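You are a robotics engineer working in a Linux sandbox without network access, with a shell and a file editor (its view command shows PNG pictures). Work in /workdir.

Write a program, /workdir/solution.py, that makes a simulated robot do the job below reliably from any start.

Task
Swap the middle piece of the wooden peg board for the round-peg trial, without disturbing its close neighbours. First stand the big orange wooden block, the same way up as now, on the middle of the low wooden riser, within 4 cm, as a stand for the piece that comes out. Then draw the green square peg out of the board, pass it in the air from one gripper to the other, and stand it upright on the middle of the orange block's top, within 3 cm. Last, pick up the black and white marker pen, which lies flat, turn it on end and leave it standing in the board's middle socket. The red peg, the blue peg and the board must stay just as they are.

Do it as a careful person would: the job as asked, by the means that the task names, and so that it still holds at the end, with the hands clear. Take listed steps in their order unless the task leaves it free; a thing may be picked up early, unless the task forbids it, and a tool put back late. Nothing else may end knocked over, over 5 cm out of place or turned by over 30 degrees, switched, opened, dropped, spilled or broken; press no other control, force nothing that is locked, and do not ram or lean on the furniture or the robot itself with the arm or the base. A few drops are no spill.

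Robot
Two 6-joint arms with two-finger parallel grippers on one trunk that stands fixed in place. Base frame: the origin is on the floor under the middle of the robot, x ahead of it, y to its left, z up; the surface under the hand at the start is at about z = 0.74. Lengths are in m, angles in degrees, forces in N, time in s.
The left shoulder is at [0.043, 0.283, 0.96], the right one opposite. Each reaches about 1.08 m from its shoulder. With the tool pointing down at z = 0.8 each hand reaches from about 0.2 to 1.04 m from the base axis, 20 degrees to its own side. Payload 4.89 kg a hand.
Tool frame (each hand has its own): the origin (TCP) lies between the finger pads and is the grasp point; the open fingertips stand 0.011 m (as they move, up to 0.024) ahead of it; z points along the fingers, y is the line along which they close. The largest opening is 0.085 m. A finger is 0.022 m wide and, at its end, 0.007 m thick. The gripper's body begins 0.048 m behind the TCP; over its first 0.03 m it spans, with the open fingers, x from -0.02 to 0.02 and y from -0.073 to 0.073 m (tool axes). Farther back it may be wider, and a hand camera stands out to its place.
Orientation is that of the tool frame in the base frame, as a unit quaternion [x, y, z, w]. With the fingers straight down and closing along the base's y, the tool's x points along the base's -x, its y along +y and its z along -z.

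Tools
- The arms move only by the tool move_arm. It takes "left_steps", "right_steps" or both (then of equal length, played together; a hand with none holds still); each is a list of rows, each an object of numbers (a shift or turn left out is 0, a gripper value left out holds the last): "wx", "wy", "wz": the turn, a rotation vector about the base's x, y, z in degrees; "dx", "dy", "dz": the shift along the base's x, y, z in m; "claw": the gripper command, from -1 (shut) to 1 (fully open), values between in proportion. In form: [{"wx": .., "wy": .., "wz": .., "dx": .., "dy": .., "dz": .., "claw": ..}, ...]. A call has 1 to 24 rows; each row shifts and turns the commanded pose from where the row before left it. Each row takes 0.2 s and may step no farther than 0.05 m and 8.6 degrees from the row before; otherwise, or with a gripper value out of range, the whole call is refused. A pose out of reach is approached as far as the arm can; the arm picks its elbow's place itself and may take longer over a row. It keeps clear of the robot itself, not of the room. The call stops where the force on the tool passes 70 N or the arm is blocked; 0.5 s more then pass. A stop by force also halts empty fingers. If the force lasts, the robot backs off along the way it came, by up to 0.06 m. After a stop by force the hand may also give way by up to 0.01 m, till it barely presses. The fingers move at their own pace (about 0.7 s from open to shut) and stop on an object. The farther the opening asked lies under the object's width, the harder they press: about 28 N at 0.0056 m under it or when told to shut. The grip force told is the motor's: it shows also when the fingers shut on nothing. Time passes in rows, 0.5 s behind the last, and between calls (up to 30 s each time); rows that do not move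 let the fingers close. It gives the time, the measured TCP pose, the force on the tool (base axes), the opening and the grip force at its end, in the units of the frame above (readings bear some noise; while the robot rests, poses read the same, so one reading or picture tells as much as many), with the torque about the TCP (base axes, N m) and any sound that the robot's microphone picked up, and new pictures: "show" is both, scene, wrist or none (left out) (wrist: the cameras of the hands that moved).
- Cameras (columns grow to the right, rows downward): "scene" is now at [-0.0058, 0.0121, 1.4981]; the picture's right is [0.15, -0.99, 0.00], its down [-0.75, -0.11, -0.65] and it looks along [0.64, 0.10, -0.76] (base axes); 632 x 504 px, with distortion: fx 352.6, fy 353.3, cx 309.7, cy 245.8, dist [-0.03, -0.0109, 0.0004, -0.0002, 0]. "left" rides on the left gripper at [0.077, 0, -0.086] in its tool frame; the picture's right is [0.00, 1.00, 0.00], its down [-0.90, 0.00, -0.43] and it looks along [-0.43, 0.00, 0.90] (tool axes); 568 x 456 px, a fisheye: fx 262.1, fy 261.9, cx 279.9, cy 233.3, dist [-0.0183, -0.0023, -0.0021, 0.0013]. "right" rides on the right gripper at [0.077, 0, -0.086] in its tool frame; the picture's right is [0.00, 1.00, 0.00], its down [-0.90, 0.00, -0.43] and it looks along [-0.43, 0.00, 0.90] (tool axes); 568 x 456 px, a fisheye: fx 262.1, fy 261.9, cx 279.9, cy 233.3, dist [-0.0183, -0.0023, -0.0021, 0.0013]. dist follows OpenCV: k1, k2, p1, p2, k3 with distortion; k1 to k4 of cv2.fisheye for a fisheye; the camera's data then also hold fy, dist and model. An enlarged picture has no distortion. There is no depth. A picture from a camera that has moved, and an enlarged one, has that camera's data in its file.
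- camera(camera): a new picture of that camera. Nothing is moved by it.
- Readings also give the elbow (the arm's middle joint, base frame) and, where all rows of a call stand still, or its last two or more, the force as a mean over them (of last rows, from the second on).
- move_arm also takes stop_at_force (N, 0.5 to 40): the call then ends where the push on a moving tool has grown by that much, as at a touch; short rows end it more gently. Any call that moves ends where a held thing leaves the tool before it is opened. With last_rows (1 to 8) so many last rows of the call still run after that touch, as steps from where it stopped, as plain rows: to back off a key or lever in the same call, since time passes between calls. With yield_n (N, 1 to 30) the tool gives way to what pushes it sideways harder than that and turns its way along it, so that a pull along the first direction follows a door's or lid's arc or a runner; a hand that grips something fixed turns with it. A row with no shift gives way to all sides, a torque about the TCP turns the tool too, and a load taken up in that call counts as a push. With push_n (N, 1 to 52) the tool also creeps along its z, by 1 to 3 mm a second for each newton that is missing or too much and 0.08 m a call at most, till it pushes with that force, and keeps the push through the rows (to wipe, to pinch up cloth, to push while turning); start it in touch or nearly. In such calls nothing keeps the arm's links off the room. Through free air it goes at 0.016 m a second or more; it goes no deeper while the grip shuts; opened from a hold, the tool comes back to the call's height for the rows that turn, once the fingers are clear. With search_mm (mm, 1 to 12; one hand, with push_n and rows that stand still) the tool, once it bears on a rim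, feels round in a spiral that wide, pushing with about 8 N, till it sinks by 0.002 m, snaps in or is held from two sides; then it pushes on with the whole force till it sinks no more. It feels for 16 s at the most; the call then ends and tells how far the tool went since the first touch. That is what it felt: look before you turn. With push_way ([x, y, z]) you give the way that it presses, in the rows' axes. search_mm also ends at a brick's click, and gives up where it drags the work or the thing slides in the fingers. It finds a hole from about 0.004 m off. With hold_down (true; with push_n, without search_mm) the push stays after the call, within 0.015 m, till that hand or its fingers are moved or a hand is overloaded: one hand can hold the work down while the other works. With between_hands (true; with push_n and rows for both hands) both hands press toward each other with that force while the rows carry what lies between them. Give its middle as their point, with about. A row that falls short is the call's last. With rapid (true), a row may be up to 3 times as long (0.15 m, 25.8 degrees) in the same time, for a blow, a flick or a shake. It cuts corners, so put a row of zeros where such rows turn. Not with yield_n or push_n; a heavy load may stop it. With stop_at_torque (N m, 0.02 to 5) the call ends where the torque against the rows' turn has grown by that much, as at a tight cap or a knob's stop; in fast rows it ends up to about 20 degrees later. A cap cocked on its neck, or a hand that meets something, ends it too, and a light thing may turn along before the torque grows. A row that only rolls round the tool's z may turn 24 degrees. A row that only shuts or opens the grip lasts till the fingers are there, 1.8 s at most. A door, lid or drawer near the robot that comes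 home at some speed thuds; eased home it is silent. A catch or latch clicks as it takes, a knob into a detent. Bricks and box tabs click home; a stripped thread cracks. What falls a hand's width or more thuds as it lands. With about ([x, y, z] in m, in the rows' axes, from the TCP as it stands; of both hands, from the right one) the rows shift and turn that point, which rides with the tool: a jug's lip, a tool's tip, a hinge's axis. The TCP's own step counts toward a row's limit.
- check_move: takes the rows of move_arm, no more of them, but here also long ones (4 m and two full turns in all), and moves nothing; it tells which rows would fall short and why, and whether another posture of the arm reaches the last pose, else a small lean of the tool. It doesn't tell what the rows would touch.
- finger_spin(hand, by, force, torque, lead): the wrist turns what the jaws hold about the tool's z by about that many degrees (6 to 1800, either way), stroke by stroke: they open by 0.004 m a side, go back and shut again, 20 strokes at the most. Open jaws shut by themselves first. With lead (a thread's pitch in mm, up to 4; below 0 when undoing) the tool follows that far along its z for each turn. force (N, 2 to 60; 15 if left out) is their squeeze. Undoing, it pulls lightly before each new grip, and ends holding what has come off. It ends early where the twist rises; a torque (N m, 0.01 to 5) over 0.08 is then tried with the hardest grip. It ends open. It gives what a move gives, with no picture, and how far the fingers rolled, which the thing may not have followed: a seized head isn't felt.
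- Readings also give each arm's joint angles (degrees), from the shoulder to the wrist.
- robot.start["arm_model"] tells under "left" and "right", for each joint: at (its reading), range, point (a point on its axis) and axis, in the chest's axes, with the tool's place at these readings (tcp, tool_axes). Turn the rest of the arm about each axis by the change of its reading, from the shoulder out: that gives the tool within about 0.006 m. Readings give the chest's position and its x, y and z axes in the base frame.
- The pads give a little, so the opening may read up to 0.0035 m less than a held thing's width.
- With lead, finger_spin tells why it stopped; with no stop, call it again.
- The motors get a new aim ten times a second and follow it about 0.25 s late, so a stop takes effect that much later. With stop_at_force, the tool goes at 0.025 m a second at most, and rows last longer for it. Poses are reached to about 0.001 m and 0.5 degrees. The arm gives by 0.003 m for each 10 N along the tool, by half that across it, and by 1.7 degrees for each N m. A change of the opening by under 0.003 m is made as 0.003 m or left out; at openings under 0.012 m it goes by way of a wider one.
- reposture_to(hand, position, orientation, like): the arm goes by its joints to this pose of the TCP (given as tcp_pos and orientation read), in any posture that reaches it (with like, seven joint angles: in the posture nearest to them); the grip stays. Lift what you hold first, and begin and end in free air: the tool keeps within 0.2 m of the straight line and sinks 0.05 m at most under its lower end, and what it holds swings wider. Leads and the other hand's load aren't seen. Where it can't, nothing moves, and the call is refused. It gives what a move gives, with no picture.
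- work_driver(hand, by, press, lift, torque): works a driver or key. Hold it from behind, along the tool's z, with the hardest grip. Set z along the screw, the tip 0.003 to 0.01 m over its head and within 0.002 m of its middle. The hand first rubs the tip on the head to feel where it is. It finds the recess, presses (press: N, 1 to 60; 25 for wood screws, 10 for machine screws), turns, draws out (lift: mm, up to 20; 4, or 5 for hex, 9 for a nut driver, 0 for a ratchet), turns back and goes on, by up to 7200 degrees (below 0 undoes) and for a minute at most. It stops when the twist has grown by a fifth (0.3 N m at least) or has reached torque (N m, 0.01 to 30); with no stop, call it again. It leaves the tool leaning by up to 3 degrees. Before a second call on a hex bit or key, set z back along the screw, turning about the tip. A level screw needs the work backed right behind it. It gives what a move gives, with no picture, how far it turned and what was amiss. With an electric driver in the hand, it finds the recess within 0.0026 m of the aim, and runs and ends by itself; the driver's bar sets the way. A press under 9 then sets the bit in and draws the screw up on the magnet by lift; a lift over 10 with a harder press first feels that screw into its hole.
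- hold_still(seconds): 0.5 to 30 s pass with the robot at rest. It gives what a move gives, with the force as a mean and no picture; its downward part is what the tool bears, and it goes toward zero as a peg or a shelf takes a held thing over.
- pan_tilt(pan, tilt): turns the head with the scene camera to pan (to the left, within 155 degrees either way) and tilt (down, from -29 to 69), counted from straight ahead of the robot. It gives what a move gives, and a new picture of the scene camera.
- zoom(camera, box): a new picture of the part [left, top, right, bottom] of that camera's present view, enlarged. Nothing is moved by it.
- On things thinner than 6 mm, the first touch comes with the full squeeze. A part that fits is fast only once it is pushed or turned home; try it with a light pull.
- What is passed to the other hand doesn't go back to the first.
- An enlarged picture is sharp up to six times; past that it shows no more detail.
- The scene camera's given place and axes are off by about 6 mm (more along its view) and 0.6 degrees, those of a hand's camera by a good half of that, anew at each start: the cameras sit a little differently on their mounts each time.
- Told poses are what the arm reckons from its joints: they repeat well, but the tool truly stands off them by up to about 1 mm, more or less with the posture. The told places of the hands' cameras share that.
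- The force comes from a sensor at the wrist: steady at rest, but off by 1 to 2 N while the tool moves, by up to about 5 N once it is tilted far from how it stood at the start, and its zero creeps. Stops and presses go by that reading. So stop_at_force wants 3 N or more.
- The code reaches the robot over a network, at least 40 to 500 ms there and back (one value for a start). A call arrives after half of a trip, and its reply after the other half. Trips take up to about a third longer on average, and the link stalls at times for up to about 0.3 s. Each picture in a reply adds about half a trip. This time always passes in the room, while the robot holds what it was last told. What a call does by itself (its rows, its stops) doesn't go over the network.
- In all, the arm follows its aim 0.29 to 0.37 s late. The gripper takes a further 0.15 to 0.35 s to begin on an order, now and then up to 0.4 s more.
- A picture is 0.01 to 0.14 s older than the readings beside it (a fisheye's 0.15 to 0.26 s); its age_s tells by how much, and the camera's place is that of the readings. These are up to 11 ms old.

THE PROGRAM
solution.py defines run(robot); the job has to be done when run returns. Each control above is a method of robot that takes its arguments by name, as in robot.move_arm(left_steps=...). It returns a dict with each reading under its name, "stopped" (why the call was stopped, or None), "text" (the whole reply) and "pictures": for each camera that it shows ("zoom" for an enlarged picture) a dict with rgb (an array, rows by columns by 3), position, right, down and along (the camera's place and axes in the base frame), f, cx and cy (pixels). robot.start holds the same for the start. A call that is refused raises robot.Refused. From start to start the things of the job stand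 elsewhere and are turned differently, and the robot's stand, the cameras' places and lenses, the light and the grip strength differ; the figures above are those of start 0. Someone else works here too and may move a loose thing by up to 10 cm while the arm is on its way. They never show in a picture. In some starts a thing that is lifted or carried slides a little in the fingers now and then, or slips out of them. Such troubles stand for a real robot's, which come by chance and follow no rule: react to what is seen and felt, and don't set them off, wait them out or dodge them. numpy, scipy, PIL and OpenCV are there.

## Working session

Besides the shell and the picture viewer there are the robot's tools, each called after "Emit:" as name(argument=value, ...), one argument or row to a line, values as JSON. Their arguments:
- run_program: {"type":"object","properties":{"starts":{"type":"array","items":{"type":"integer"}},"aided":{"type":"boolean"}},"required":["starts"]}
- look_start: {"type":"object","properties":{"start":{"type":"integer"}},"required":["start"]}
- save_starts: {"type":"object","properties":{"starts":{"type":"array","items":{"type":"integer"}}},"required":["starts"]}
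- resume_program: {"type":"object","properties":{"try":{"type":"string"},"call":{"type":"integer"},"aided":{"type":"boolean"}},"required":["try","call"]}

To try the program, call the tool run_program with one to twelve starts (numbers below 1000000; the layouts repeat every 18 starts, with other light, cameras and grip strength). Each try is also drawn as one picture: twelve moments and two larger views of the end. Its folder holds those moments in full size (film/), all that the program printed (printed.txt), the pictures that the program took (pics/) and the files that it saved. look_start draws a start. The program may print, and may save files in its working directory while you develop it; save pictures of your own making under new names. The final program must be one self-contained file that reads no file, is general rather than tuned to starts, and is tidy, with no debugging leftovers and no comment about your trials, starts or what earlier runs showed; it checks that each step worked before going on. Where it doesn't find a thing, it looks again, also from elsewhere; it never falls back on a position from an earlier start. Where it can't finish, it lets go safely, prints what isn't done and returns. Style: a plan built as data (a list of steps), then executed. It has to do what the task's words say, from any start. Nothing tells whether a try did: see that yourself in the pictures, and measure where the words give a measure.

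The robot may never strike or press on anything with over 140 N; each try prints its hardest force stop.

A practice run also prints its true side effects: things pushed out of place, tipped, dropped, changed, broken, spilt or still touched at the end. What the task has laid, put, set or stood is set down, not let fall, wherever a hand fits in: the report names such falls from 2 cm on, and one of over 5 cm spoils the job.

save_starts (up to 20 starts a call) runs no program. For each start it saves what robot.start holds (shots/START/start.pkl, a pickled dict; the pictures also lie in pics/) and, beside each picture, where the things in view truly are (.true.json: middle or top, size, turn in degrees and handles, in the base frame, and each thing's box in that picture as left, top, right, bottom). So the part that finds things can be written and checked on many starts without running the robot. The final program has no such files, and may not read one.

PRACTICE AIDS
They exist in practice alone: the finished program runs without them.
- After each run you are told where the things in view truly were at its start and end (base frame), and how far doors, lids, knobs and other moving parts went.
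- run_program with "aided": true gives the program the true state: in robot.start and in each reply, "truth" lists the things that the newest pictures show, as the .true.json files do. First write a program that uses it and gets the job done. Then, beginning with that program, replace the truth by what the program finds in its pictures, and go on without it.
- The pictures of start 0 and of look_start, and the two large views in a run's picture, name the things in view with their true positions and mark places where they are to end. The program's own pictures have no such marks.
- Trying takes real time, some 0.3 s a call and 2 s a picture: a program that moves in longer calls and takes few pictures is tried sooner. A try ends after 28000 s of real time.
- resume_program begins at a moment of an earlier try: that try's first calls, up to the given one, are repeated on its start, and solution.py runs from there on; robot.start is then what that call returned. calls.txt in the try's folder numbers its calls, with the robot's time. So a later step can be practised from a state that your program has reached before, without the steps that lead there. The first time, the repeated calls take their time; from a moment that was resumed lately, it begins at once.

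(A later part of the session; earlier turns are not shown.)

```bash
cd /workdir && wc -l parts/*.py dev/*.py && cat build.sh && cat parts/10_geometry.py
```

```text
   353 parts/10_geometry.py
   423 parts/20_vision.py
   179 parts/30_motion.py
   136 parts/35_seeing.py
   177 parts/40_grasps.py
   247 parts/50_steps.py
   101 dev/aided_steps.py
    24 dev/data.py
    52 dev/fake.py
    60 dev/hooks.py
    42 dev/lib.py
    15 dev/logsheet.py
    14 dev/sheet.py
    10 dev/summ.py
    11 dev/t1.py
    15 dev/t2.py
    26 dev/t3.py
    22 dev/t_cal.py
     9 dev/t_cal2.py
    32 dev/t_col.py
    35 dev/t_hand.py
    11 dev/t_kin.py
     4 dev/t_lay.py
    19 dev/t_map.py
    12 dev/t_near.py
    10 dev/t_pen.py
     7 dev/t_scene.py
  2046 total
#!/bin/sh
cd /workdir
python3 - "$@" <<'PY'
import sys,glob
s="\n\n\n".join(open(f).read().strip("\n") for f in sorted(glob.glob("parts/*.py")))+"\n"
if sys.argv[1:]==["dev"]: s+=open("dev/hooks.py").read()
open("solution.py","w").write(s)
PY
"""Peg-board swap: block onto the riser, green peg hand to hand onto the block, pen into the socket."""
from collections import Counter
from dataclasses import dataclass, field
from itertools import islice, product

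import cv2
import numpy as np
from scipy.spatial.transform import Rotation

# ---------------------------------------------------------------- the things (sizes in m)

TABLE_Z = 0.74
SIZE = {
    "block": np.array([0.135, 0.055, 0.093]),
    "riser": np.array([0.487, 0.238, 0.073]),
    "board": np.array([0.220, 0.080, 0.042]),   # x runs from the red peg to the blue one
    "peg": np.array([0.030, 0.030, 0.085]),
    "pen": np.array([0.018, 0.018, 0.135]),     # z runs from the butt to the cap
}
PEG_PITCH = 0.07
SOCKET_DEPTH = 0.03
HANDS = ("left", "right")
OTHER = {"left": "right", "right": "left"}
UP = np.array([0.0, 0.0, 1.0])


def size_of(name):
    return SIZE.get(name, SIZE["peg"])


class Trouble(Exception):
    """A step did not work out; thing names what has to be handled anew, if not the step's own thing."""

    def __init__(self, message, thing=None):
        super().__init__(message)
        self.thing = thing


# ---------------------------------------------------------------- poses as 4 x 4 matrices

def make_pose(rotation=None, position=(0, 0, 0)):
    pose = np.eye(4)
    if rotation is not None:
        pose[:3, :3] = rotation
    pose[:3, 3] = position
    return pose


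def shift(x=0.0, y=0.0, z=0.0):
    return make_pose(position=(x, y, z))


def turn(axis, degrees):
    return make_pose(Rotation.from_euler(axis, degrees, degrees=True).as_matrix())


def twist(six):
    """Pose from three shifts and a rotation vector."""
    return make_pose(Rotation.from_rotvec(six[3:]).as_matrix(), six[:3])


def inverse(pose):
    return np.linalg.inv(pose)


def apply(pose, points):
    return points @ np.swapaxes(pose[..., :3, :3], -1, -2) + pose[..., None, :3, 3]


def unit(vector):
    return vector / np.maximum(np.linalg.norm(vector, axis=-1, keepdims=True), 1e-12)


def gap(a, b):
    """Distance (m) and angle (degrees) between two poses."""
    angle = Rotation.from_matrix(a[:3, :3].T @ b[:3, :3]).magnitude()
    return np.linalg.norm(a[:3, 3] - b[:3, 3]), np.degrees(angle)


def heading(vector):
    return np.degrees(np.arctan2(vector[1], vector[0]))


def lean(pose):
    """Angle of a pose's z axis from the vertical, in degrees."""
    return np.degrees(np.arccos(np.clip(pose[2, 2], -1, 1)))


def upright(pose, height):
    """The pose set level, with its middle at the given height."""
    return shift(pose[0, 3], pose[1, 3], height) @ turn("z", heading(pose[:3, 0]))


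def half_height(pose, size):
    return np.abs(pose[2, :3]) @ size / 2


def beside(points, pose, size):
    """How far points lie outside the outline of a box, seen from above."""
    flat = points[..., :3].copy()
    flat[..., 2] = pose[2, 3]
    return np.linalg.norm(np.maximum(np.abs(apply(inverse(pose), flat)) - size / 2, 0), axis=-1)


def grid(step, low, high):
    """Points over a rectangle, at height zero."""
    return np.stack(np.meshgrid(np.arange(low[0], high[0], step), np.arange(low[1], high[1], step), 0), -1).reshape(-1, 3)


TOOL_DOWN = np.diag([-1.0, 1.0, -1.0])


def tool_poses(coords):
    """Tool poses from rows of x, y, z, heading, roll, tilt.

    With a tilt above zero the fingers lean toward the heading and the camera is underneath."""
    coords = np.atleast_2d(coords)
    poses = np.tile(np.eye(4), (len(coords), 1, 1))
    angles = coords[:, 3:] * [1, 1, -1]
    poses[:, :3, :3] = Rotation.from_euler("ZXY", angles, degrees=True).as_matrix() @ TOOL_DOWN
    poses[:, :3, 3] = coords[:, :3]
    return poses


def tool_pose(position, toward=0.0, tilt=0.0):
    return tool_poses([*position, toward, 0.0, tilt])[0]


def tool_coords(pose):
    angles = Rotation.from_matrix(pose[:3, :3] @ TOOL_DOWN).as_euler("ZXY", degrees=True)
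    return np.r_[pose[:3, 3], angles * [1, 1, -1]]


def line(*coords):
    """Closely spaced tool poses along straight legs through the given tool coordinates."""
    rows = [coords[0]]
    for a, b in zip(coords, coords[1:]):
        count = max(np.linalg.norm(b[:3] - a[:3]) / 0.012, np.abs(b[3:] - a[3:]).max() / 4, 1)
        rows.extend(np.linspace(a, b, int(np.ceil(count)) + 1)[1:])
    return tool_poses(np.array(rows))


def straight(start, end):
    """The short straight path between two tool poses."""
    a, b = tool_coords(start), tool_coords(end)
    b[3:] = a[3:] + (b[3:] - a[3:] + 180) % 360 - 180
    return line(a, b)


# ---------------------------------------------------------------- arms

def fingertip(opening):
    """How far the fingertips stand ahead of the TCP; they swing on links 57 mm long."""
    return np.sqrt(0.057 ** 2 - (opening / 2 - 0.005) ** 2) - 0.033


def hand_balls(opening):
    """Balls (x, y, z, radius) in the tool frame that cover the gripper and its camera."""
    tip, half = fingertip(opening), opening / 2
    balls = [(0.083, 0, -0.099, 0.024), (0.055, 0, -0.12, 0.012), (0, 0, -0.112, 0.04), (0, 0, -0.145, 0.04)]
    for side in (-1, 1):
        balls += [(x, side * (half + 0.004), tip - back, 0.004)
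                  for x in (-0.007, 0.007) for back in (0.004, 0.018, 0.032)]
        balls += [(0, side * (half + 0.016), tip - 0.05, 0.015), (0, side * (0.03 + 0.55 * half), -0.068, 0.02),
                  (0, side * 0.02, -0.08, 0.022)]
    return np.array(balls)


def box_balls(size):
    """Balls (x, y, z, radius) that line the edges and faces of a box."""
    radius = min(size.min() / 2, 0.012)
    axes = [np.linspace(-s / 2 + radius, s / 2 - radius, int(np.ceil((s - 2 * radius) / 0.04)) + 1) for s in size]
    return np.array([(*point, radius) for point in product(*axes)])


class Arm:
    """Closed-form kinematics and a ball model of one six-joint arm, elbow up."""

    def __init__(self, hand, start):
        model = start["arm_model"][hand]
        points = np.array(model["point"]) + start["chest position"]
        across = np.array(model["axis"][1])

        def in_plane(a, b):
            return np.linalg.norm(np.cross(points[a] - points[b], across))

        self.side = 1.0 if hand == "left" else -1.0
        self.base = points[0]
        self.upper, self.fore = in_plane(3, 0), in_plane(4, 3)
        self.wrist = abs((points[6] - points[5]) @ model["axis"][5])
        self.offset = abs((points[5] - points[0]) @ across)
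        self.tool = abs((np.array(model["tcp"]) - model["point"][5]) @ model["axis"][6])
        self.limits = np.array(model["range"])[[0, 1, 3, 4, 5, 6]]

    def solve(self, poses):
        """Joint angles, and the places of the joints, for an array of tool poses; NaN out of reach."""
        def dot(a, b):
            return (a * b).sum(-1)

        along = poses[:, :3, 2]
        centre = poses[:, :3, 3] - self.tool * along
        arm = centre - self.base
        with np.errstate(invalid="ignore"):
            q1 = np.arctan2(-self.side * arm[:, 1], arm[:, 0]) - np.arcsin(self.offset / np.hypot(*arm[:, :2].T))
            ahead = np.stack([np.cos(q1), -self.side * np.sin(q1), 0 * q1], 1)
            inward = np.stack([-np.sin(q1), -self.side * np.cos(q1), 0 * q1], 1)
            q5 = np.arccos(np.clip(dot(along, inward), -1, 1))
            pitch = np.arctan2(-dot(along, ahead), -along[:, 2])
            link = np.cos(pitch)[:, None] * ahead - np.sin(pitch)[:, None] * UP
            wrist = centre - self.wrist * link
            x, z = dot(wrist - self.base, ahead), wrist[:, 2] - self.base[2]
            q3 = np.arccos((x * x + z * z - self.upper ** 2 - self.fore ** 2) / (2 * self.upper * self.fore))
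        q2 = np.arctan2(x, z) - np.arctan2(self.fore * np.sin(q3), self.upper + self.fore * np.cos(q3))
        q4 = (q2 + q3 - pitch + 1.33) % (2 * np.pi) - 1.33
        tool_x = poses[:, :3, 0]
        q6 = -self.side * np.arctan2(dot(np.cross(-link, tool_x), along), dot(-link, tool_x))
        elbow = self.base + self.upper * (np.sin(q2)[:, None] * ahead + np.cos(q2)[:, None] * UP)
        places = dict(inward=inward, elbow=elbow, wrist=wrist, link=link, centre=centre, along=along)
        return np.degrees(np.stack([q1, q2, q3, q4, q5, q6], 1)), places

    def slack(self, angles):
        """Degrees left to the nearest joint limit, stretched elbow or straight wrist; below 0 if none."""
        room = np.minimum(angles - self.limits[:, 0], self.limits[:, 1] - angles).min(1)
        room = np.minimum.reduce([room, angles[:, 2] - 10, angles[:, 4] - 12, 165 - angles[:, 4]])
        return np.nan_to_num(room, nan=-90.0)

    def link_balls(self, places):
        """Balls over the shoulder with the upper arm, over the forearm, and over the wrist."""
        def rod(a, b, radius, count):
            share = np.linspace(0, 1, count)[None, :, None]
            points = a[:, None] * (1 - share) + b[:, None] * share
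            return np.concatenate([points, np.full((*points.shape[:2], 1), radius)], 2)

        inward, elbow, wrist, centre = (places[k] for k in ("inward", "elbow", "wrist", "centre"))
        base = np.broadcast_to(self.base, elbow.shape)
        fore_end = wrist - (self.offset - 0.007) * inward
        upper = np.concatenate([rod(base - 0.14 * UP, base + 0.01 * UP, 0.068, 3),
                                rod(base + 0.14 * inward, elbow + 0.14 * inward, 0.066, 7)], 1)
        fore = np.concatenate([rod(elbow, elbow + 0.05 * inward, 0.062, 2), rod(elbow, fore_end, 0.046, 8)], 1)
        wrists = np.concatenate([rod(fore_end + 0.06 * inward, wrist - 0.02 * places["link"], 0.048, 2),
                                 rod(centre - 0.02 * places["along"], centre + 0.06 * places["along"], 0.046, 3)], 1)
        return upper, fore, wrists


def placed(poses, balls):
    """Balls of the tool frame at each of the tool poses."""
    points = apply(poses, balls[:, :3])
    return np.concatenate([points, np.broadcast_to(balls[:, 3:], (*points.shape[:2], 1))], 2)


def ball_gap(a, b):
    """Smallest gap between two sets of balls, for each pose."""
    apart = np.linalg.norm(a[:, :, None, :3] - b[:, None, :, :3], axis=3)
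    return (apart - a[:, :, None, 3] - b[:, None, :, 3]).min((1, 2))


def box_gap(balls, pose, size):
    outside = np.maximum(np.abs(apply(inverse(pose), balls[..., :3])) - size / 2, 0)
    return (np.linalg.norm(outside, axis=-1) - balls[..., 3]).min(1)


HEAD_POST = np.array([[(-0.05, 0, z, 0.07) for z in np.arange(0.8, 1.6, 0.08)]])
BASE_PLATE = (shift(0.02, 0, 0.76), np.array([0.31, 1.16, 0.08]))
LINK_MARGIN = 0.02


@dataclass
class Space:
    """What one arm has to keep clear of, and what it carries."""
    arm: Arm
    opening: float
    boxes: list                 # (pose, size) of the things that stand about
    other_arm: np.ndarray = None    # balls, or None when that arm will make way
    load: np.ndarray = None         # balls of the held thing in the tool frame
    fragile: list = field(default_factory=list)   # boxes that no load should pass over

    def tool_balls(self):
        balls = hand_balls(self.opening)
        return balls if self.load is None else np.vstack([balls, self.load])

    def judge(self, poses):
        """Joint angles, joint slack (degrees) and clearance (m) at each pose."""
        angles, places = self.arm.solve(poses)
        upper, fore, wrists = self.arm.link_balls(places)
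        tool = placed(poses, self.tool_balls())
        links = np.concatenate([fore, wrists], 1) + [0, 0, 0, LINK_MARGIN]
        moving = np.concatenate([tool, links], 1)
        gaps = [(links[..., 2] - links[..., 3]).min(1) - TABLE_Z - 0.02,
                ball_gap(np.concatenate([tool, wrists], 1), upper) - 0.01, ball_gap(tool, fore),
                ball_gap(np.concatenate([moving, upper], 1), HEAD_POST)]
        gaps += [box_gap(moving, pose, size) for pose, size in [*self.boxes, BASE_PLATE]]
        if self.other_arm is not None:
            gaps.append(ball_gap(np.concatenate([moving, upper], 1), self.other_arm) - 0.01)
        return angles, self.arm.slack(angles), np.nan_to_num(np.min(gaps, 0), nan=-1.0)

    def quality(self, poses, margin=0.006):
        """The least joint slack along a path, or None if the arm cannot follow it."""
        angles = self.arm.solve(poses)[0]
        if self.arm.slack(angles).min() < 0 or (len(poses) > 1 and np.abs(np.diff(angles, axis=0)).max() > 25):
            return None
        _, slack, clear = self.judge(poses)
        return slack.min() if clear.min() >= margin else None

    def lifted(self, path, margin):
        """The path raised just as far as the tool needs to pass over the table and what is on it."""
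        balls = placed(path, self.tool_balls())
        ground = np.full(balls.shape[:2], TABLE_Z)
        for pose, size in self.boxes:
            over = beside(balls, pose, size) < balls[..., 3] + margin
            ground = np.where(over, np.maximum(ground, pose[2, 3] + half_height(pose, size)), ground)
        need = (ground + margin + balls[..., 3] - balls[..., 2]).max(1).clip(0)
        steps = np.abs(np.subtract.outer(np.arange(len(path)), np.arange(len(path))))
        raised = path.copy()
        raised[:, 2, 3] += (need[None] - 0.012 * np.maximum(steps - 1, 0)).max(1)
        return np.concatenate([straight(path[0], raised[0]), raised, straight(raised[-1], path[-1])])

    def passes_over_fragile(self, path):
        if self.load is None:
            return False
        balls = placed(path[len(path) // 8:], self.load)
        return any((beside(balls, pose, size) < balls[..., 3] + 0.035).any() for pose, size in self.fragile)

    def hides(self, pose, eye, points):
        """Whether the arm, or the body of its gripper, is in the line of sight from an eye to the points."""
        gripper = placed(pose[None], hand_balls(self.opening))
        balls = np.concatenate([*self.arm.link_balls(self.arm.solve(pose[None])[1]), gripper], 1)[0]
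        balls = balls[balls[:, 3] > 0.01]
        sight = np.linspace(points, np.broadcast_to(eye, points.shape), 60).reshape(-1, 1, 3)
        return (np.linalg.norm(sight - balls[:, :3], axis=2) < balls[:, 3] + 0.01).any()

    def routes(self, start, goal, margin):
        """Free paths between two tool poses: the straight one first, then ever longer detours."""
        a, b = tool_coords(start), tool_coords(goal)
        roll = self.arm.solve(np.array([start, goal]))[0]
        if np.isnan(roll[1]).any():
            return
        swing = self.arm.side * np.nan_to_num((roll[1, 5] - roll[0, 5]) - (roll[1, 0] - roll[0, 0]))
        b[3] += 360 * np.round((a[3] + swing - b[3]) / 360)
        detours = [(0.0, [])]
        for spot, rise, share in product(grid(0.09, (0.3, -0.45), (0.85, 0.7)), (0, 0.15), (0.5, 0, 1)):
            via = a + share * (b - a)
            via[:3] = spot + (min(a[2], b[2]) + rise) * UP
            legs = np.linalg.norm(via[:3] - a[:3]) + np.linalg.norm(b[:3] - via[:3])
            detours.append((legs + 2 * rise + 0.3 * abs(share - 0.5), [via]))
        detours.sort(key=lambda detour: detour[0])
        ends = self.judge(np.array([start, goal]))[2].min()
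        for over_fragile in (False, True):
            for _, vias in detours[:400]:
                path = line(a, *vias, b)
                if self.passes_over_fragile(path) == over_fragile:
                    path = self.lifted(path, margin)
                    if self.quality(path[1:], min(ends - 0.002, 0.012)) is not None:
                        yield path
```

```bash
cd /workdir && cat parts/20_vision.py
```

```text
# ---------------------------------------------------------------- pictures

def ramp(values, low, high):
    return np.clip((values - low) / (high - low), 0, 1)


# How much a pixel looks like a colour, from log(red / green), log(green / blue) and log brightness,
# each taken relative to the wood of the table.
COLOURS = {
    "red": lambda a, b, v: ramp(a - b, 0.45, 0.8) * ramp(a, 0.1, 0.35),
    "green": lambda a, b, v: ramp(-a, 0.32, 0.55) * ramp(b - a, 0.0, 0.3),
    "blue": lambda a, b, v: ramp(-b, 0.58, 0.8) * ramp(-a, 0.2, 0.35),
    "orange": lambda a, b, v: ramp(a, -0.01, 0.12) * ramp(b - a, -0.45, -0.2),
    "pale": lambda a, b, v: ramp(-a - b, 0.15, 0.35) * ramp(a + b, -0.68, -0.55) * ramp(v, -0.3, 0.0),
    "white": lambda a, b, v: ramp(-a - b, 0.1, 0.5) * ramp(v, -0.55, -0.1) * ramp(-np.abs(a + 0.2), -0.35, -0.2),
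    "wood": lambda a, b, v: ramp(-np.abs(a), -0.2, -0.12) * ramp(-np.abs(b), -0.25, -0.15) * ramp(v, -0.9, -0.6),
    "black": lambda a, b, v: ramp(-v, 0.25, 0.7) * ramp(-a - b, -0.1, 0.25) * ramp(-np.abs(a + 0.15), -0.45, -0.3),
}


@dataclass
class Camera:
    """What has been learnt about one camera: how it sits on its mount, and the table's tone in it."""
    name: str
    mount: np.ndarray = field(default_factory=lambda: np.eye(4))
    wood: np.ndarray = None

    def doubt(self):
        """The likely error of the told place (m) and axes (rad)."""
        return np.repeat([0.006, 0.011] if self.name == "scene" else [0.0035, 0.006], 3)


class View:
    """One picture, with the geometry of its camera."""

    def __init__(self, picture, camera):
        self.camera, self.lens = camera, picture
        self.told = make_pose(np.c_[picture["right"], picture["down"], picture["along"]], picture["position"])
        self.rgb = cv2.GaussianBlur(picture["rgb"].astype(np.float32), (0, 0), 0.7)
        logs = np.log(self.rgb + 8)
        tones = np.dstack([logs[..., 0] - logs[..., 1], logs[..., 1] - logs[..., 2], logs.mean(2)])
        woody = (np.abs(tones[..., 0] - 0.3) < 0.2) & (np.abs(tones[..., 1] - 0.55) < 0.25) & (tones[..., 2] > 3.8)
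        wood = np.median(tones[woody], 0) if woody.any() else np.array([0.27, 0.5, 4.8])
        if camera.wood is None:
            camera.wood = wood
        self.tones = tones - np.r_[camera.wood[:2], wood[2]].astype(np.float32)
        self.maps = {}

    def pose(self):
        return self.told @ self.camera.mount

    def pixels(self, points):
        """Pixels of points given in the camera's frame, and whether they fall inside the picture."""
        lens = self.lens
        radius = np.maximum(np.hypot(points[..., 0], points[..., 1]), 1e-9)
        if lens.get("model") == "fisheye":
            angle = np.arctan2(radius, points[..., 2])
            spread = angle * np.polyval([*lens["dist"][::-1], 1], angle * angle)
            seen = (angle < 1.05) & (points[..., 1] < 0.56 * points[..., 2])    # the palm hides the rest
        else:
            slope = radius / np.maximum(points[..., 2], 1e-6)
            seen = slope < 1.4
            slope = np.minimum(slope, 1.4)
            spread = slope * np.polyval([*lens.get("dist", (0, 0))[1::-1], 1], slope * slope)
        pixels = points[..., :2] * (spread / radius)[..., None] * [lens["f"], lens.get("fy", lens["f"])]
        pixels += [lens["cx"], lens["cy"]]
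        height, width = self.rgb.shape[:2]
        return pixels, seen & (pixels > 1).all(-1) & (pixels < [width - 2, height - 2]).all(-1)

    def likeness(self, colour):
        if colour not in self.maps:
            self.maps[colour] = COLOURS[colour](*np.moveaxis(self.tones, 2, 0)).astype(np.float32)
        return self.maps[colour]

    def colour_at(self, colour, points):
        """Likeness to a colour at points of the camera's frame, and whether they are in the picture."""
        pixels, seen = self.pixels(points)
        index = np.where(seen[..., None], np.rint(pixels), 0).astype(int)
        return self.likeness(colour)[index[..., 1], index[..., 0]] * seen, seen


def sample(image, pixels):
    """Interpolated image values at an array of pixels."""
    flat = pixels.reshape(len(pixels), -1, 2).astype(np.float32)
    values = cv2.remap(image, flat, None, cv2.INTER_LINEAR, borderMode=cv2.BORDER_REPLICATE)
    return values.reshape(*pixels.shape[:-1], *image.shape[2:])


# ---------------------------------------------------------------- how the things look

GRAZING = 0.25      # a face that is seen flatter than this mirrors its surroundings


class BoxShape:
    """A box with rounded edges; the faces named by their normals have its colour."""

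    def __init__(self, colour, size, centre=(0, 0, 0), rounding=0.0, faces="x+ x- y+ y- z+ z-", footless=False):
        self.colour, self.rounding = colour, rounding
        half, rows = np.asarray(size) / 2 - rounding, []
        for (first, second, along), one, two in product(((0, 1, 2), (0, 2, 1), (1, 2, 0)), (-1, 1), (-1, 1)):
            painted = ["xyz"[axis] + "-+"[sign > 0] in faces for axis, sign in ((first, one), (second, two))]
            if not any(painted) or (footless and second == 2 and two < 0):
                continue
            count = int(np.clip(half[along] / half.max() * 12, 4, 12))
            for share in np.linspace(-1, 1, 2 * count + 1)[1::2] * 0.92:
                tangent, normal1, normal2 = np.eye(3)[[along, first, second]] * [[1], [one], [two]]
                rows.append((centre + half * (normal1 + normal2 + share * tangent), tangent, normal1, normal2, painted))
        self.points, self.tangents, self.normals1, self.normals2, self.painted = map(np.array, zip(*rows))

    def outline(self, eyes):
        """Points on the edges, their outward directions, and which of them bound the colour, for each eye."""
        rays = unit(self.points - eyes[:, None])
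        facing = -np.stack([(rays * self.normals1).sum(2), (rays * self.normals2).sum(2)], 2)
        shows = (facing > 0) & self.painted
        mirrors = (shows & (facing < GRAZING)).any(2)
        outward = unit(np.cross(self.tangents, rays))
        outward *= np.sign((outward * np.where(shows[..., :1], self.normals2, self.normals1)).sum(2))[..., None]
        return self.points + self.rounding * outward, outward, (shows[..., 0] ^ shows[..., 1]) & ~mirrors


class RodShape:
    """A stretch of a round rod along z; an end is 'free', a 'ring' where the colour changes, or None if hidden."""

    def __init__(self, colour, radius, low, high, ends):
        self.colour, self.radius = colour, radius
        self.ends = [end for end in zip((low, high), (-1, 1), ends) if end[2]]
        count = max(2, round((high - low) / 0.007))
        self.heights = np.linspace(low, high, 2 * count + 1)[1::2]

    def outline(self, eyes):
        near = unit(eyes * [1, 1, 0])[:, None]
        side = np.cross(UP, near)
        bulge = np.minimum(self.radius / np.linalg.norm(eyes[:, :2], axis=1), 0.9)[:, None, None]
        points, outward, bounds = [], [], [np.ones((len(eyes), 2 * len(self.heights)), bool)]
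        for sign in (-1, 1):
            radial = sign * np.sqrt(1 - bulge ** 2) * side + bulge * near
            points.append(self.radius * radial + self.heights[:, None] * UP)
            outward.append(np.broadcast_to(radial, points[-1].shape))
        angles = np.radians([-40, -14, 14, 40])[:, None]
        radial = np.cos(angles) * near + np.sin(angles) * side
        for height, sign, kind in self.ends:
            points.append((self.radius - 0.001 * (kind == "free")) * radial + height * UP)
            rays = unit(points[-1] - eyes[:, None])
            across = unit(np.cross(np.cross(UP, radial), rays))
            outward.append(across * np.sign(sign * across[..., 2:]))
            bounds.append((kind == "ring") | (sign * rays[..., 2] > -0.1))
        return np.concatenate(points, 1), np.concatenate(outward, 1), np.concatenate(bounds, 1)


def seated_peg(colour, x, top):
    """The part of a peg that shows above the board."""
    height = SIZE["peg"][2] - SOCKET_DEPTH
    return BoxShape(colour, (*SIZE["peg"][:2], height), (x, 0, top - height / 2), 0.0015, footless=True)


@dataclass
class Look:
    """The coloured shapes of a thing, points in and beside it with their colours, and how to search for it."""
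    shapes: list
    probes: list
    step: float
    length: float
    symmetry: int       # degrees of turn about z after which it looks the same


PEG_TOP = SIZE["board"][2] / 2 + SIZE["peg"][2] - SOCKET_DEPTH
BUTT = RodShape("black", 0.0085, -0.0675, -0.059, ("free", "ring"))
BARREL = RodShape("white", 0.0085, -0.059, 0.0185, ("ring", "ring"))
CAP = RodShape("black", 0.009, 0.0185, 0.0675, ("ring", "free"))
LOOKS = {
    "block": Look([BoxShape("orange", SIZE["block"], rounding=0.001, faces="y+ y- z+ z-")],
                  [("orange", (0, 0, 0.03))]
                  + [("orange", (x, y, 0.04)) for x, y in product((-0.045, 0.045), (-0.018, 0.018))],
                  0.007, 0.135, 180),
    "riser": Look([BoxShape("pale", SIZE["riser"], faces="z+")],
                  [("pale", (x, y, SIZE["riser"][2] / 2)) for x, y in product((0, -0.22, 0.22), (0, -0.1, 0.1))],
                  0.014, 0.487, 180),
    "board": Look([seated_peg("red", -PEG_PITCH, PEG_TOP), seated_peg("blue", PEG_PITCH, PEG_TOP)],
                  [("red", (-PEG_PITCH, 0, PEG_TOP - 0.015)), ("blue", (PEG_PITCH, 0, PEG_TOP - 0.015))],
                  0.006, 0.17, 360),
    "green": Look([BoxShape("green", SIZE["peg"], rounding=0.0015)],
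                  [("green", (0, 0, z)) for z in (0.0, 0.03, -0.03)], 0.005, 0.085, 90),
    "seated green": Look([seated_peg("green", 0, SIZE["peg"][2] / 2)],
                         [("green", (0, 0, z)) for z in (0.02, 0.038, 0.0)], 0.005, 0.085, 90),
    "pen": Look([BUTT, BARREL, CAP],
                [("white", (0, 0, 0)), ("white", (0, 0, -0.045)), ("black", (0, 0, 0.032)), ("black", (0, 0, 0.056))]
                + [("wood", (0, y, z)) for y, z in product((-0.02, 0.02), (-0.03, 0.04))],
                0.004, 0.135, 360),
    "pen on its butt": Look([RodShape("white", 0.0085, -0.04, 0.0185, (None, "ring")), CAP], [], 0.004, 0.135, 360),
    "pen on its cap": Look([BUTT, BARREL, RodShape("black", 0.009, 0.0185, 0.04, ("ring", None))], [], 0.004, 0.135, 360),
}


# ---------------------------------------------------------------- fitting a thing to pictures

def outline_score(look, poses, view, reach):
    """For each pose: how well the colours end at the outline, probed this far (m) to both sides of it."""
    to_camera = inverse(view.pose()) @ poses
    eyes = inverse(to_camera)[:, :3, 3]
    reach = np.maximum(reach, 1.3 * np.linalg.norm(eyes, axis=1) / view.lens["f"])[:, None, None]
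    total, count = 0, 0
    for shape in look.shapes:
        points, outward, bounds = shape.outline(eyes)
        inside, _ = view.colour_at(shape.colour, apply(to_camera, points - reach * outward))
        outside, seen = view.colour_at(shape.colour, apply(to_camera, points + reach * outward))
        total = total + (inside * (1 - outside) * seen * bounds).sum(1)
        count = count + bounds.sum(1)
    return total / np.maximum(count, 1)


def probe_score(probes, poses, view):
    to_camera = inverse(view.pose()) @ poses
    return np.mean([view.colour_at(colour, to_camera[:, :3] @ [*point, 1])[0] for colour, point in probes], 0)


def nudged(pose, axes, changes):
    """Poses that differ from one by rows of three shifts and a rotation vector, along the given axes."""
    changes = np.atleast_2d(changes)
    poses = np.tile(pose, (len(changes), 1, 1))
    poses[:, :3, 3] += changes[:, :3] @ axes.T
    poses[:, :3, :3] = Rotation.from_rotvec(changes[:, 3:] @ axes.T).as_matrix() @ pose[:3, :3]
    return poses


def climb(look, pose, views, axes, spread, doubt):
    """Random search round a pose, closing in, for the best outline."""
    random = np.random.default_rng(0)
    for scale in (1.0, 0.6, 0.35, 0.2):
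        poses = nudged(pose, axes, np.vstack([np.zeros(6), random.normal(size=(220, 6)) * spread * scale]))
        scores = np.mean([outline_score(look, poses, view, look.step * max(scale, 0.4)) for view in views], 0)
        pose = poses[np.argmax(scores - doubt(poses))]
    return pose


@dataclass
class Edges:
    """Outline points of a thing, and the edges in one picture that they belong to."""
    view: View
    points: np.ndarray
    pixels: np.ndarray
    normals: np.ndarray
    weights: np.ndarray

    def misses(self, pose, mount=None):
        """Signed distances in pixels from the outline at a pose to the edges."""
        camera = self.view.told @ (self.view.camera.mount if mount is None else mount)
        return ((self.view.pixels(apply(inverse(camera) @ pose, self.points))[0] - self.pixels) * self.normals).sum(1)

    def grain(self, pose):
        """How many pixels an outline may miss by and still be right."""
        return max(0.7, 0.0004 * self.view.lens["f"] / np.linalg.norm(self.view.told[:3, 3] - pose[:3, 3]))


def find_edges(look, pose, view, reach):
    """Look across the outline, up to the reach (m), for the sharpest step out of each shape's colour."""
    to_camera = inverse(view.pose()) @ pose
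    eye = inverse(to_camera)[None, :3, 3]
    span = max(2.5, reach * view.lens["f"] / np.linalg.norm(eye))
    offsets = np.arange(-np.ceil(span) - 3, np.ceil(span) + 3.5, 0.5)
    found = []
    for shape in look.shapes:
        points, outward, bounds = (part[0] for part in shape.outline(eye))
        pixels, seen = view.pixels(apply(to_camera, points))
        normals = unit(view.pixels(apply(to_camera, points + 1e-4 * outward))[0] - pixels)
        keep = bounds & seen
        if not keep.any():
            continue
        points, pixels, normals = points[keep], pixels[keep], normals[keep]
        sideways = normals[:, None, None, ::-1] * [1, -1] * np.array([-1.5, 0, 1.5])[:, None]
        comb = pixels[:, None, None] + offsets[:, None, None] * normals[:, None, None] + sideways
        rgb, like = sample(view.rgb, comb).mean(2), sample(view.likeness(shape.colour), comb).mean(2)
        change = rgb[:, 7:-5] - rgb[:, 5:-7]
        grey = change.mean(2)
        step = np.sqrt(grey ** 2 + 9 * ((change - grey[..., None]) ** 2).sum(2))
        leaves = np.clip(like[:, :-12] * (1.15 - like[:, 12:]), 0, 1)
        merit = step * leaves * np.exp(-0.5 * (offsets[6:-6] / span) ** 2)
        rows, peak = np.arange(len(points)), merit.argmax(1)
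        for _ in range(3):
            around = np.clip(peak[:, None] + [-1, 0, 1], 0, step.shape[1] - 1)
            peak = around[rows, step[rows[:, None], around].argmax(1)]
        before, at, after = step[rows[:, None], np.clip(peak[:, None] + [-1, 0, 1], 0, step.shape[1] - 1)].T
        fine = np.clip(0.5 * (after - before) / np.maximum(2 * at - before - after, 1e-6), -0.5, 0.5)
        distance = offsets[6:-6][peak] + 0.5 * fine
        weights = ramp(at, 1.5, 5) * ramp(leaves[rows, peak], 0.1, 0.4)
        found.append((points, pixels + distance[:, None] * normals, normals, weights))
    if not found:
        return Edges(view, np.zeros((0, 3)), np.zeros((0, 2)), np.zeros((0, 2)), np.zeros(0))
    return Edges(view, *map(np.concatenate, zip(*found)))


def least_misses(misses, size, weights, limits=(6.0, 4.0, 2.5, 1.5, 1.5)):
    """Robust Gauss-Newton over unknowns that are scaled to be of size one beforehand."""
    values = np.zeros(size)
    for limit in limits:
        now = misses(values)
        slopes = np.array([(misses(values + 1e-3 * row) - now) / 1e-3 for row in np.eye(size)])
        trust = weights / (1 + (now / limit) ** 2) ** 2
        values -= np.linalg.solve(slopes * trust @ slopes.T + np.eye(size), slopes @ (trust * now) + values)
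    return values


@dataclass
class Fit:
    pose: np.ndarray
    match: float        # the share of the outline that lies on edges
    edges: list
    merit: float = 0.0


def align(look, pose, views, axes, freedom):
    """Pull the outline onto the edges; freedom tells how far the pose may go along and about the axes."""
    start, now = pose, pose
    for reach in (0.6 * look.step, 0.3 * look.step, 0.2 * look.step):
        edges = [find_edges(look, now, view, reach) for view in views]
        grains = [e.grain(now) for e in edges]

        def misses(values):
            moved = nudged(start, axes, values * freedom)[0]
            return np.concatenate([e.misses(moved) / grain for e, grain in zip(edges, grains)])

        values = least_misses(misses, 6, np.concatenate([e.weights for e in edges]))
        now = nudged(start, axes, values * freedom)[0]
    whole = sum(shape.outline(inverse(inverse(view.pose()) @ now)[None, :3, 3])[2].sum()
                for shape in look.shapes for view in views)
    on_edge = np.concatenate([e.weights for e in edges]) * (np.abs(misses(values)) < 2)
    return Fit(now, on_edge.sum() / max(whole, 1), edges)


RESTING = np.array([0.02, 0.02, 0.0005, 0.002, 0.002, 0.3])
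UNSURE_HEIGHT = np.array([0.02, 0.02, 0.006, 0.01, 0.01, 0.3])
IN_FINGERS = np.array([0.012, 0.001, 0.012, 0.01, 0.2, 0.01])
LEANING = np.array([0.01, 0.01, 0.002, 0.2, 0.2, 0.001])


def best_fit(look, poses, views, axes, spread, freedom, doubt=lambda poses: np.zeros(len(poses))):
    """Refine the most promising of many poses, and keep the best; doubt tells what counts against a pose."""
    scores = np.mean([outline_score(look, poses, view, look.step) for view in views], 0) - doubt(poses)
    chosen = []
    for pose in poses[np.argsort(-scores)[:400]]:
        if len(chosen) < 4 and all(np.abs(pose[:3, 3] - other[:3, 3]).max() > 1.6 * look.step
                                   or np.abs(pose[:3, :3] - other[:3, :3]).max() > 0.2 for other in chosen):
            chosen.append(pose)
    fits = [align(look, climb(look, pose, views, axes, spread, doubt), views, axes, freedom) for pose in chosen]
    for fit in fits:
        score = np.mean([outline_score(look, fit.pose[None], view, 0.4 * look.step) for view in views])
        fit.merit = fit.match + score - 2 * doubt(fit.pose[None])[0]
    return max(fits, key=lambda fit: fit.merit)


def search(look, view, posture, places, freedom=RESTING):
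    """The best fit of a thing in the given posture at any of the places, turned in any way about the vertical."""
    yaw_step = np.degrees(2.4 * look.step / look.length)
    poses = np.tile(posture, (len(places), 1, 1))
    poses[:, :3, 3] = places
    if not any(look.probes[0][1][:2]):
        poses = poses[probe_score(look.probes[:1], poses, view) > 0.4]
    period = look.symmetry if posture[2, 2] > 0.5 else 360
    hopeful = []
    for rotation in Rotation.from_euler("z", np.arange(0, period, yaw_step), degrees=True).as_matrix():
        poses[:, :3, :3] = rotation @ posture[:3, :3]
        scores = probe_score(look.probes, poses, view)
        order = np.argsort(-scores)[:250]
        hopeful.append((scores[order], poses[order]))
    scores, poses = map(np.concatenate, zip(*hopeful))
    poses = poses[np.argsort(-scores)[:min(3000, (scores > 0.55).sum())]]
    spread = np.r_[look.step, look.step, 0, 0, 0, np.radians(yaw_step)] * 0.8
    return best_fit(look, poses, [view], np.eye(3), spread, freedom) if len(poses) else None


def track(look, pose, view, spread, freedom=RESTING):
    """The best fit of a resting thing within about the spread (m) of where it is thought to be."""
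    steps = np.r_[spread, spread, min(spread, freedom[2]), 0, 0, 5 * spread]
    return best_fit(look, pose[None], [view], np.eye(3), steps, freedom)


def fit_in_fingers(look, tool, inside, views):
    """The best fit of a held thing, which may have slid along the pads or turned between them."""
    def doubt(poses):
        change = inverse(tool) @ poses @ inverse(inside)
        return 0.05 * np.hypot(np.linalg.norm(change[:, :3, 3], axis=1) / 0.012, change[:, 0, 2] / 0.12)

    slides, turns = np.arange(-0.036, 0.037, 0.004), np.radians(np.arange(-36, 37, 4))
    changes = np.array([(x, 0, z, 0, angle, 0) for x, z, angle in product(slides, slides, turns)])
    poses = nudged(tool, tool[:3, :3], changes) @ inside
    return best_fit(look, poses, views, tool[:3, :3], np.array([0.003, 0, 0.003, 0, 0.04, 0]), IN_FINGERS, doubt)


def fit_in_socket(standing, views):
    """The best fit of the pen in its socket, either end down; it may lean, and its foot has some play."""
    foot = shift(*standing[:3, 3]) @ shift(z=-SIZE["pen"][2] / 2)
    play, leans = np.arange(-0.009, 0.01, 0.0045), np.radians(np.arange(-40, 41, 4))
    changes = np.array([(x, y, 0.009 * np.sin(np.hypot(a, b)), a, b, 0)
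                        for x, y, a, b in product(play, play, leans, leans)
                        if np.hypot(a, b) < 0.72 and max(abs(x + 0.03 * b), abs(y - 0.03 * a)) < 0.012])
    poses = nudged(foot, np.eye(3), changes) @ inverse(foot) @ standing
    spread = np.array([0.002, 0.002, 0.001, 0.03, 0.03, 0])
    fits = [best_fit(LOOKS[look], poses @ turn("x", flip), views, np.eye(3), spread, LEANING)
            for look, flip in (("pen on its butt", 0), ("pen on its cap", 180))]
    return max(fits, key=lambda fit: fit.merit)


def calibrate(board, fits):
    """Adjust the board's pose and the mounts of all cameras that saw it, together; returns the pose.

    Each arm stands a little off its told pose, so each camera may see the board a little shifted."""
    board = upright(board, TABLE_Z + SIZE["board"][2] / 2)
    edges = [e for fit in fits for e in fit.edges]
    cameras = {e.view.camera.name: e.view.camera for e in edges}

    def unpack(values):
        pose = nudged(board, np.eye(3), values[:6] * RESTING)[0]
        return pose, {name: (shift(*nine[6:] * 0.001) @ pose, twist(nine[:6] * camera.doubt()))
                      for (name, camera), nine in zip(cameras.items(), values[6:].reshape(-1, 9))}

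    def misses(values):
        seen = unpack(values)[1]
        return np.concatenate([e.misses(*seen[e.view.camera.name]) / e.grain(board) for e in edges])

    weights = 0.25 * np.concatenate([e.weights for e in edges])
    pose, seen = unpack(least_misses(misses, 6 + 9 * len(cameras), weights, (30, 12, 6, 3, 2, 1.5)))
    for name, camera in cameras.items():
        camera.mount = seen[name][1]
    return pose
```

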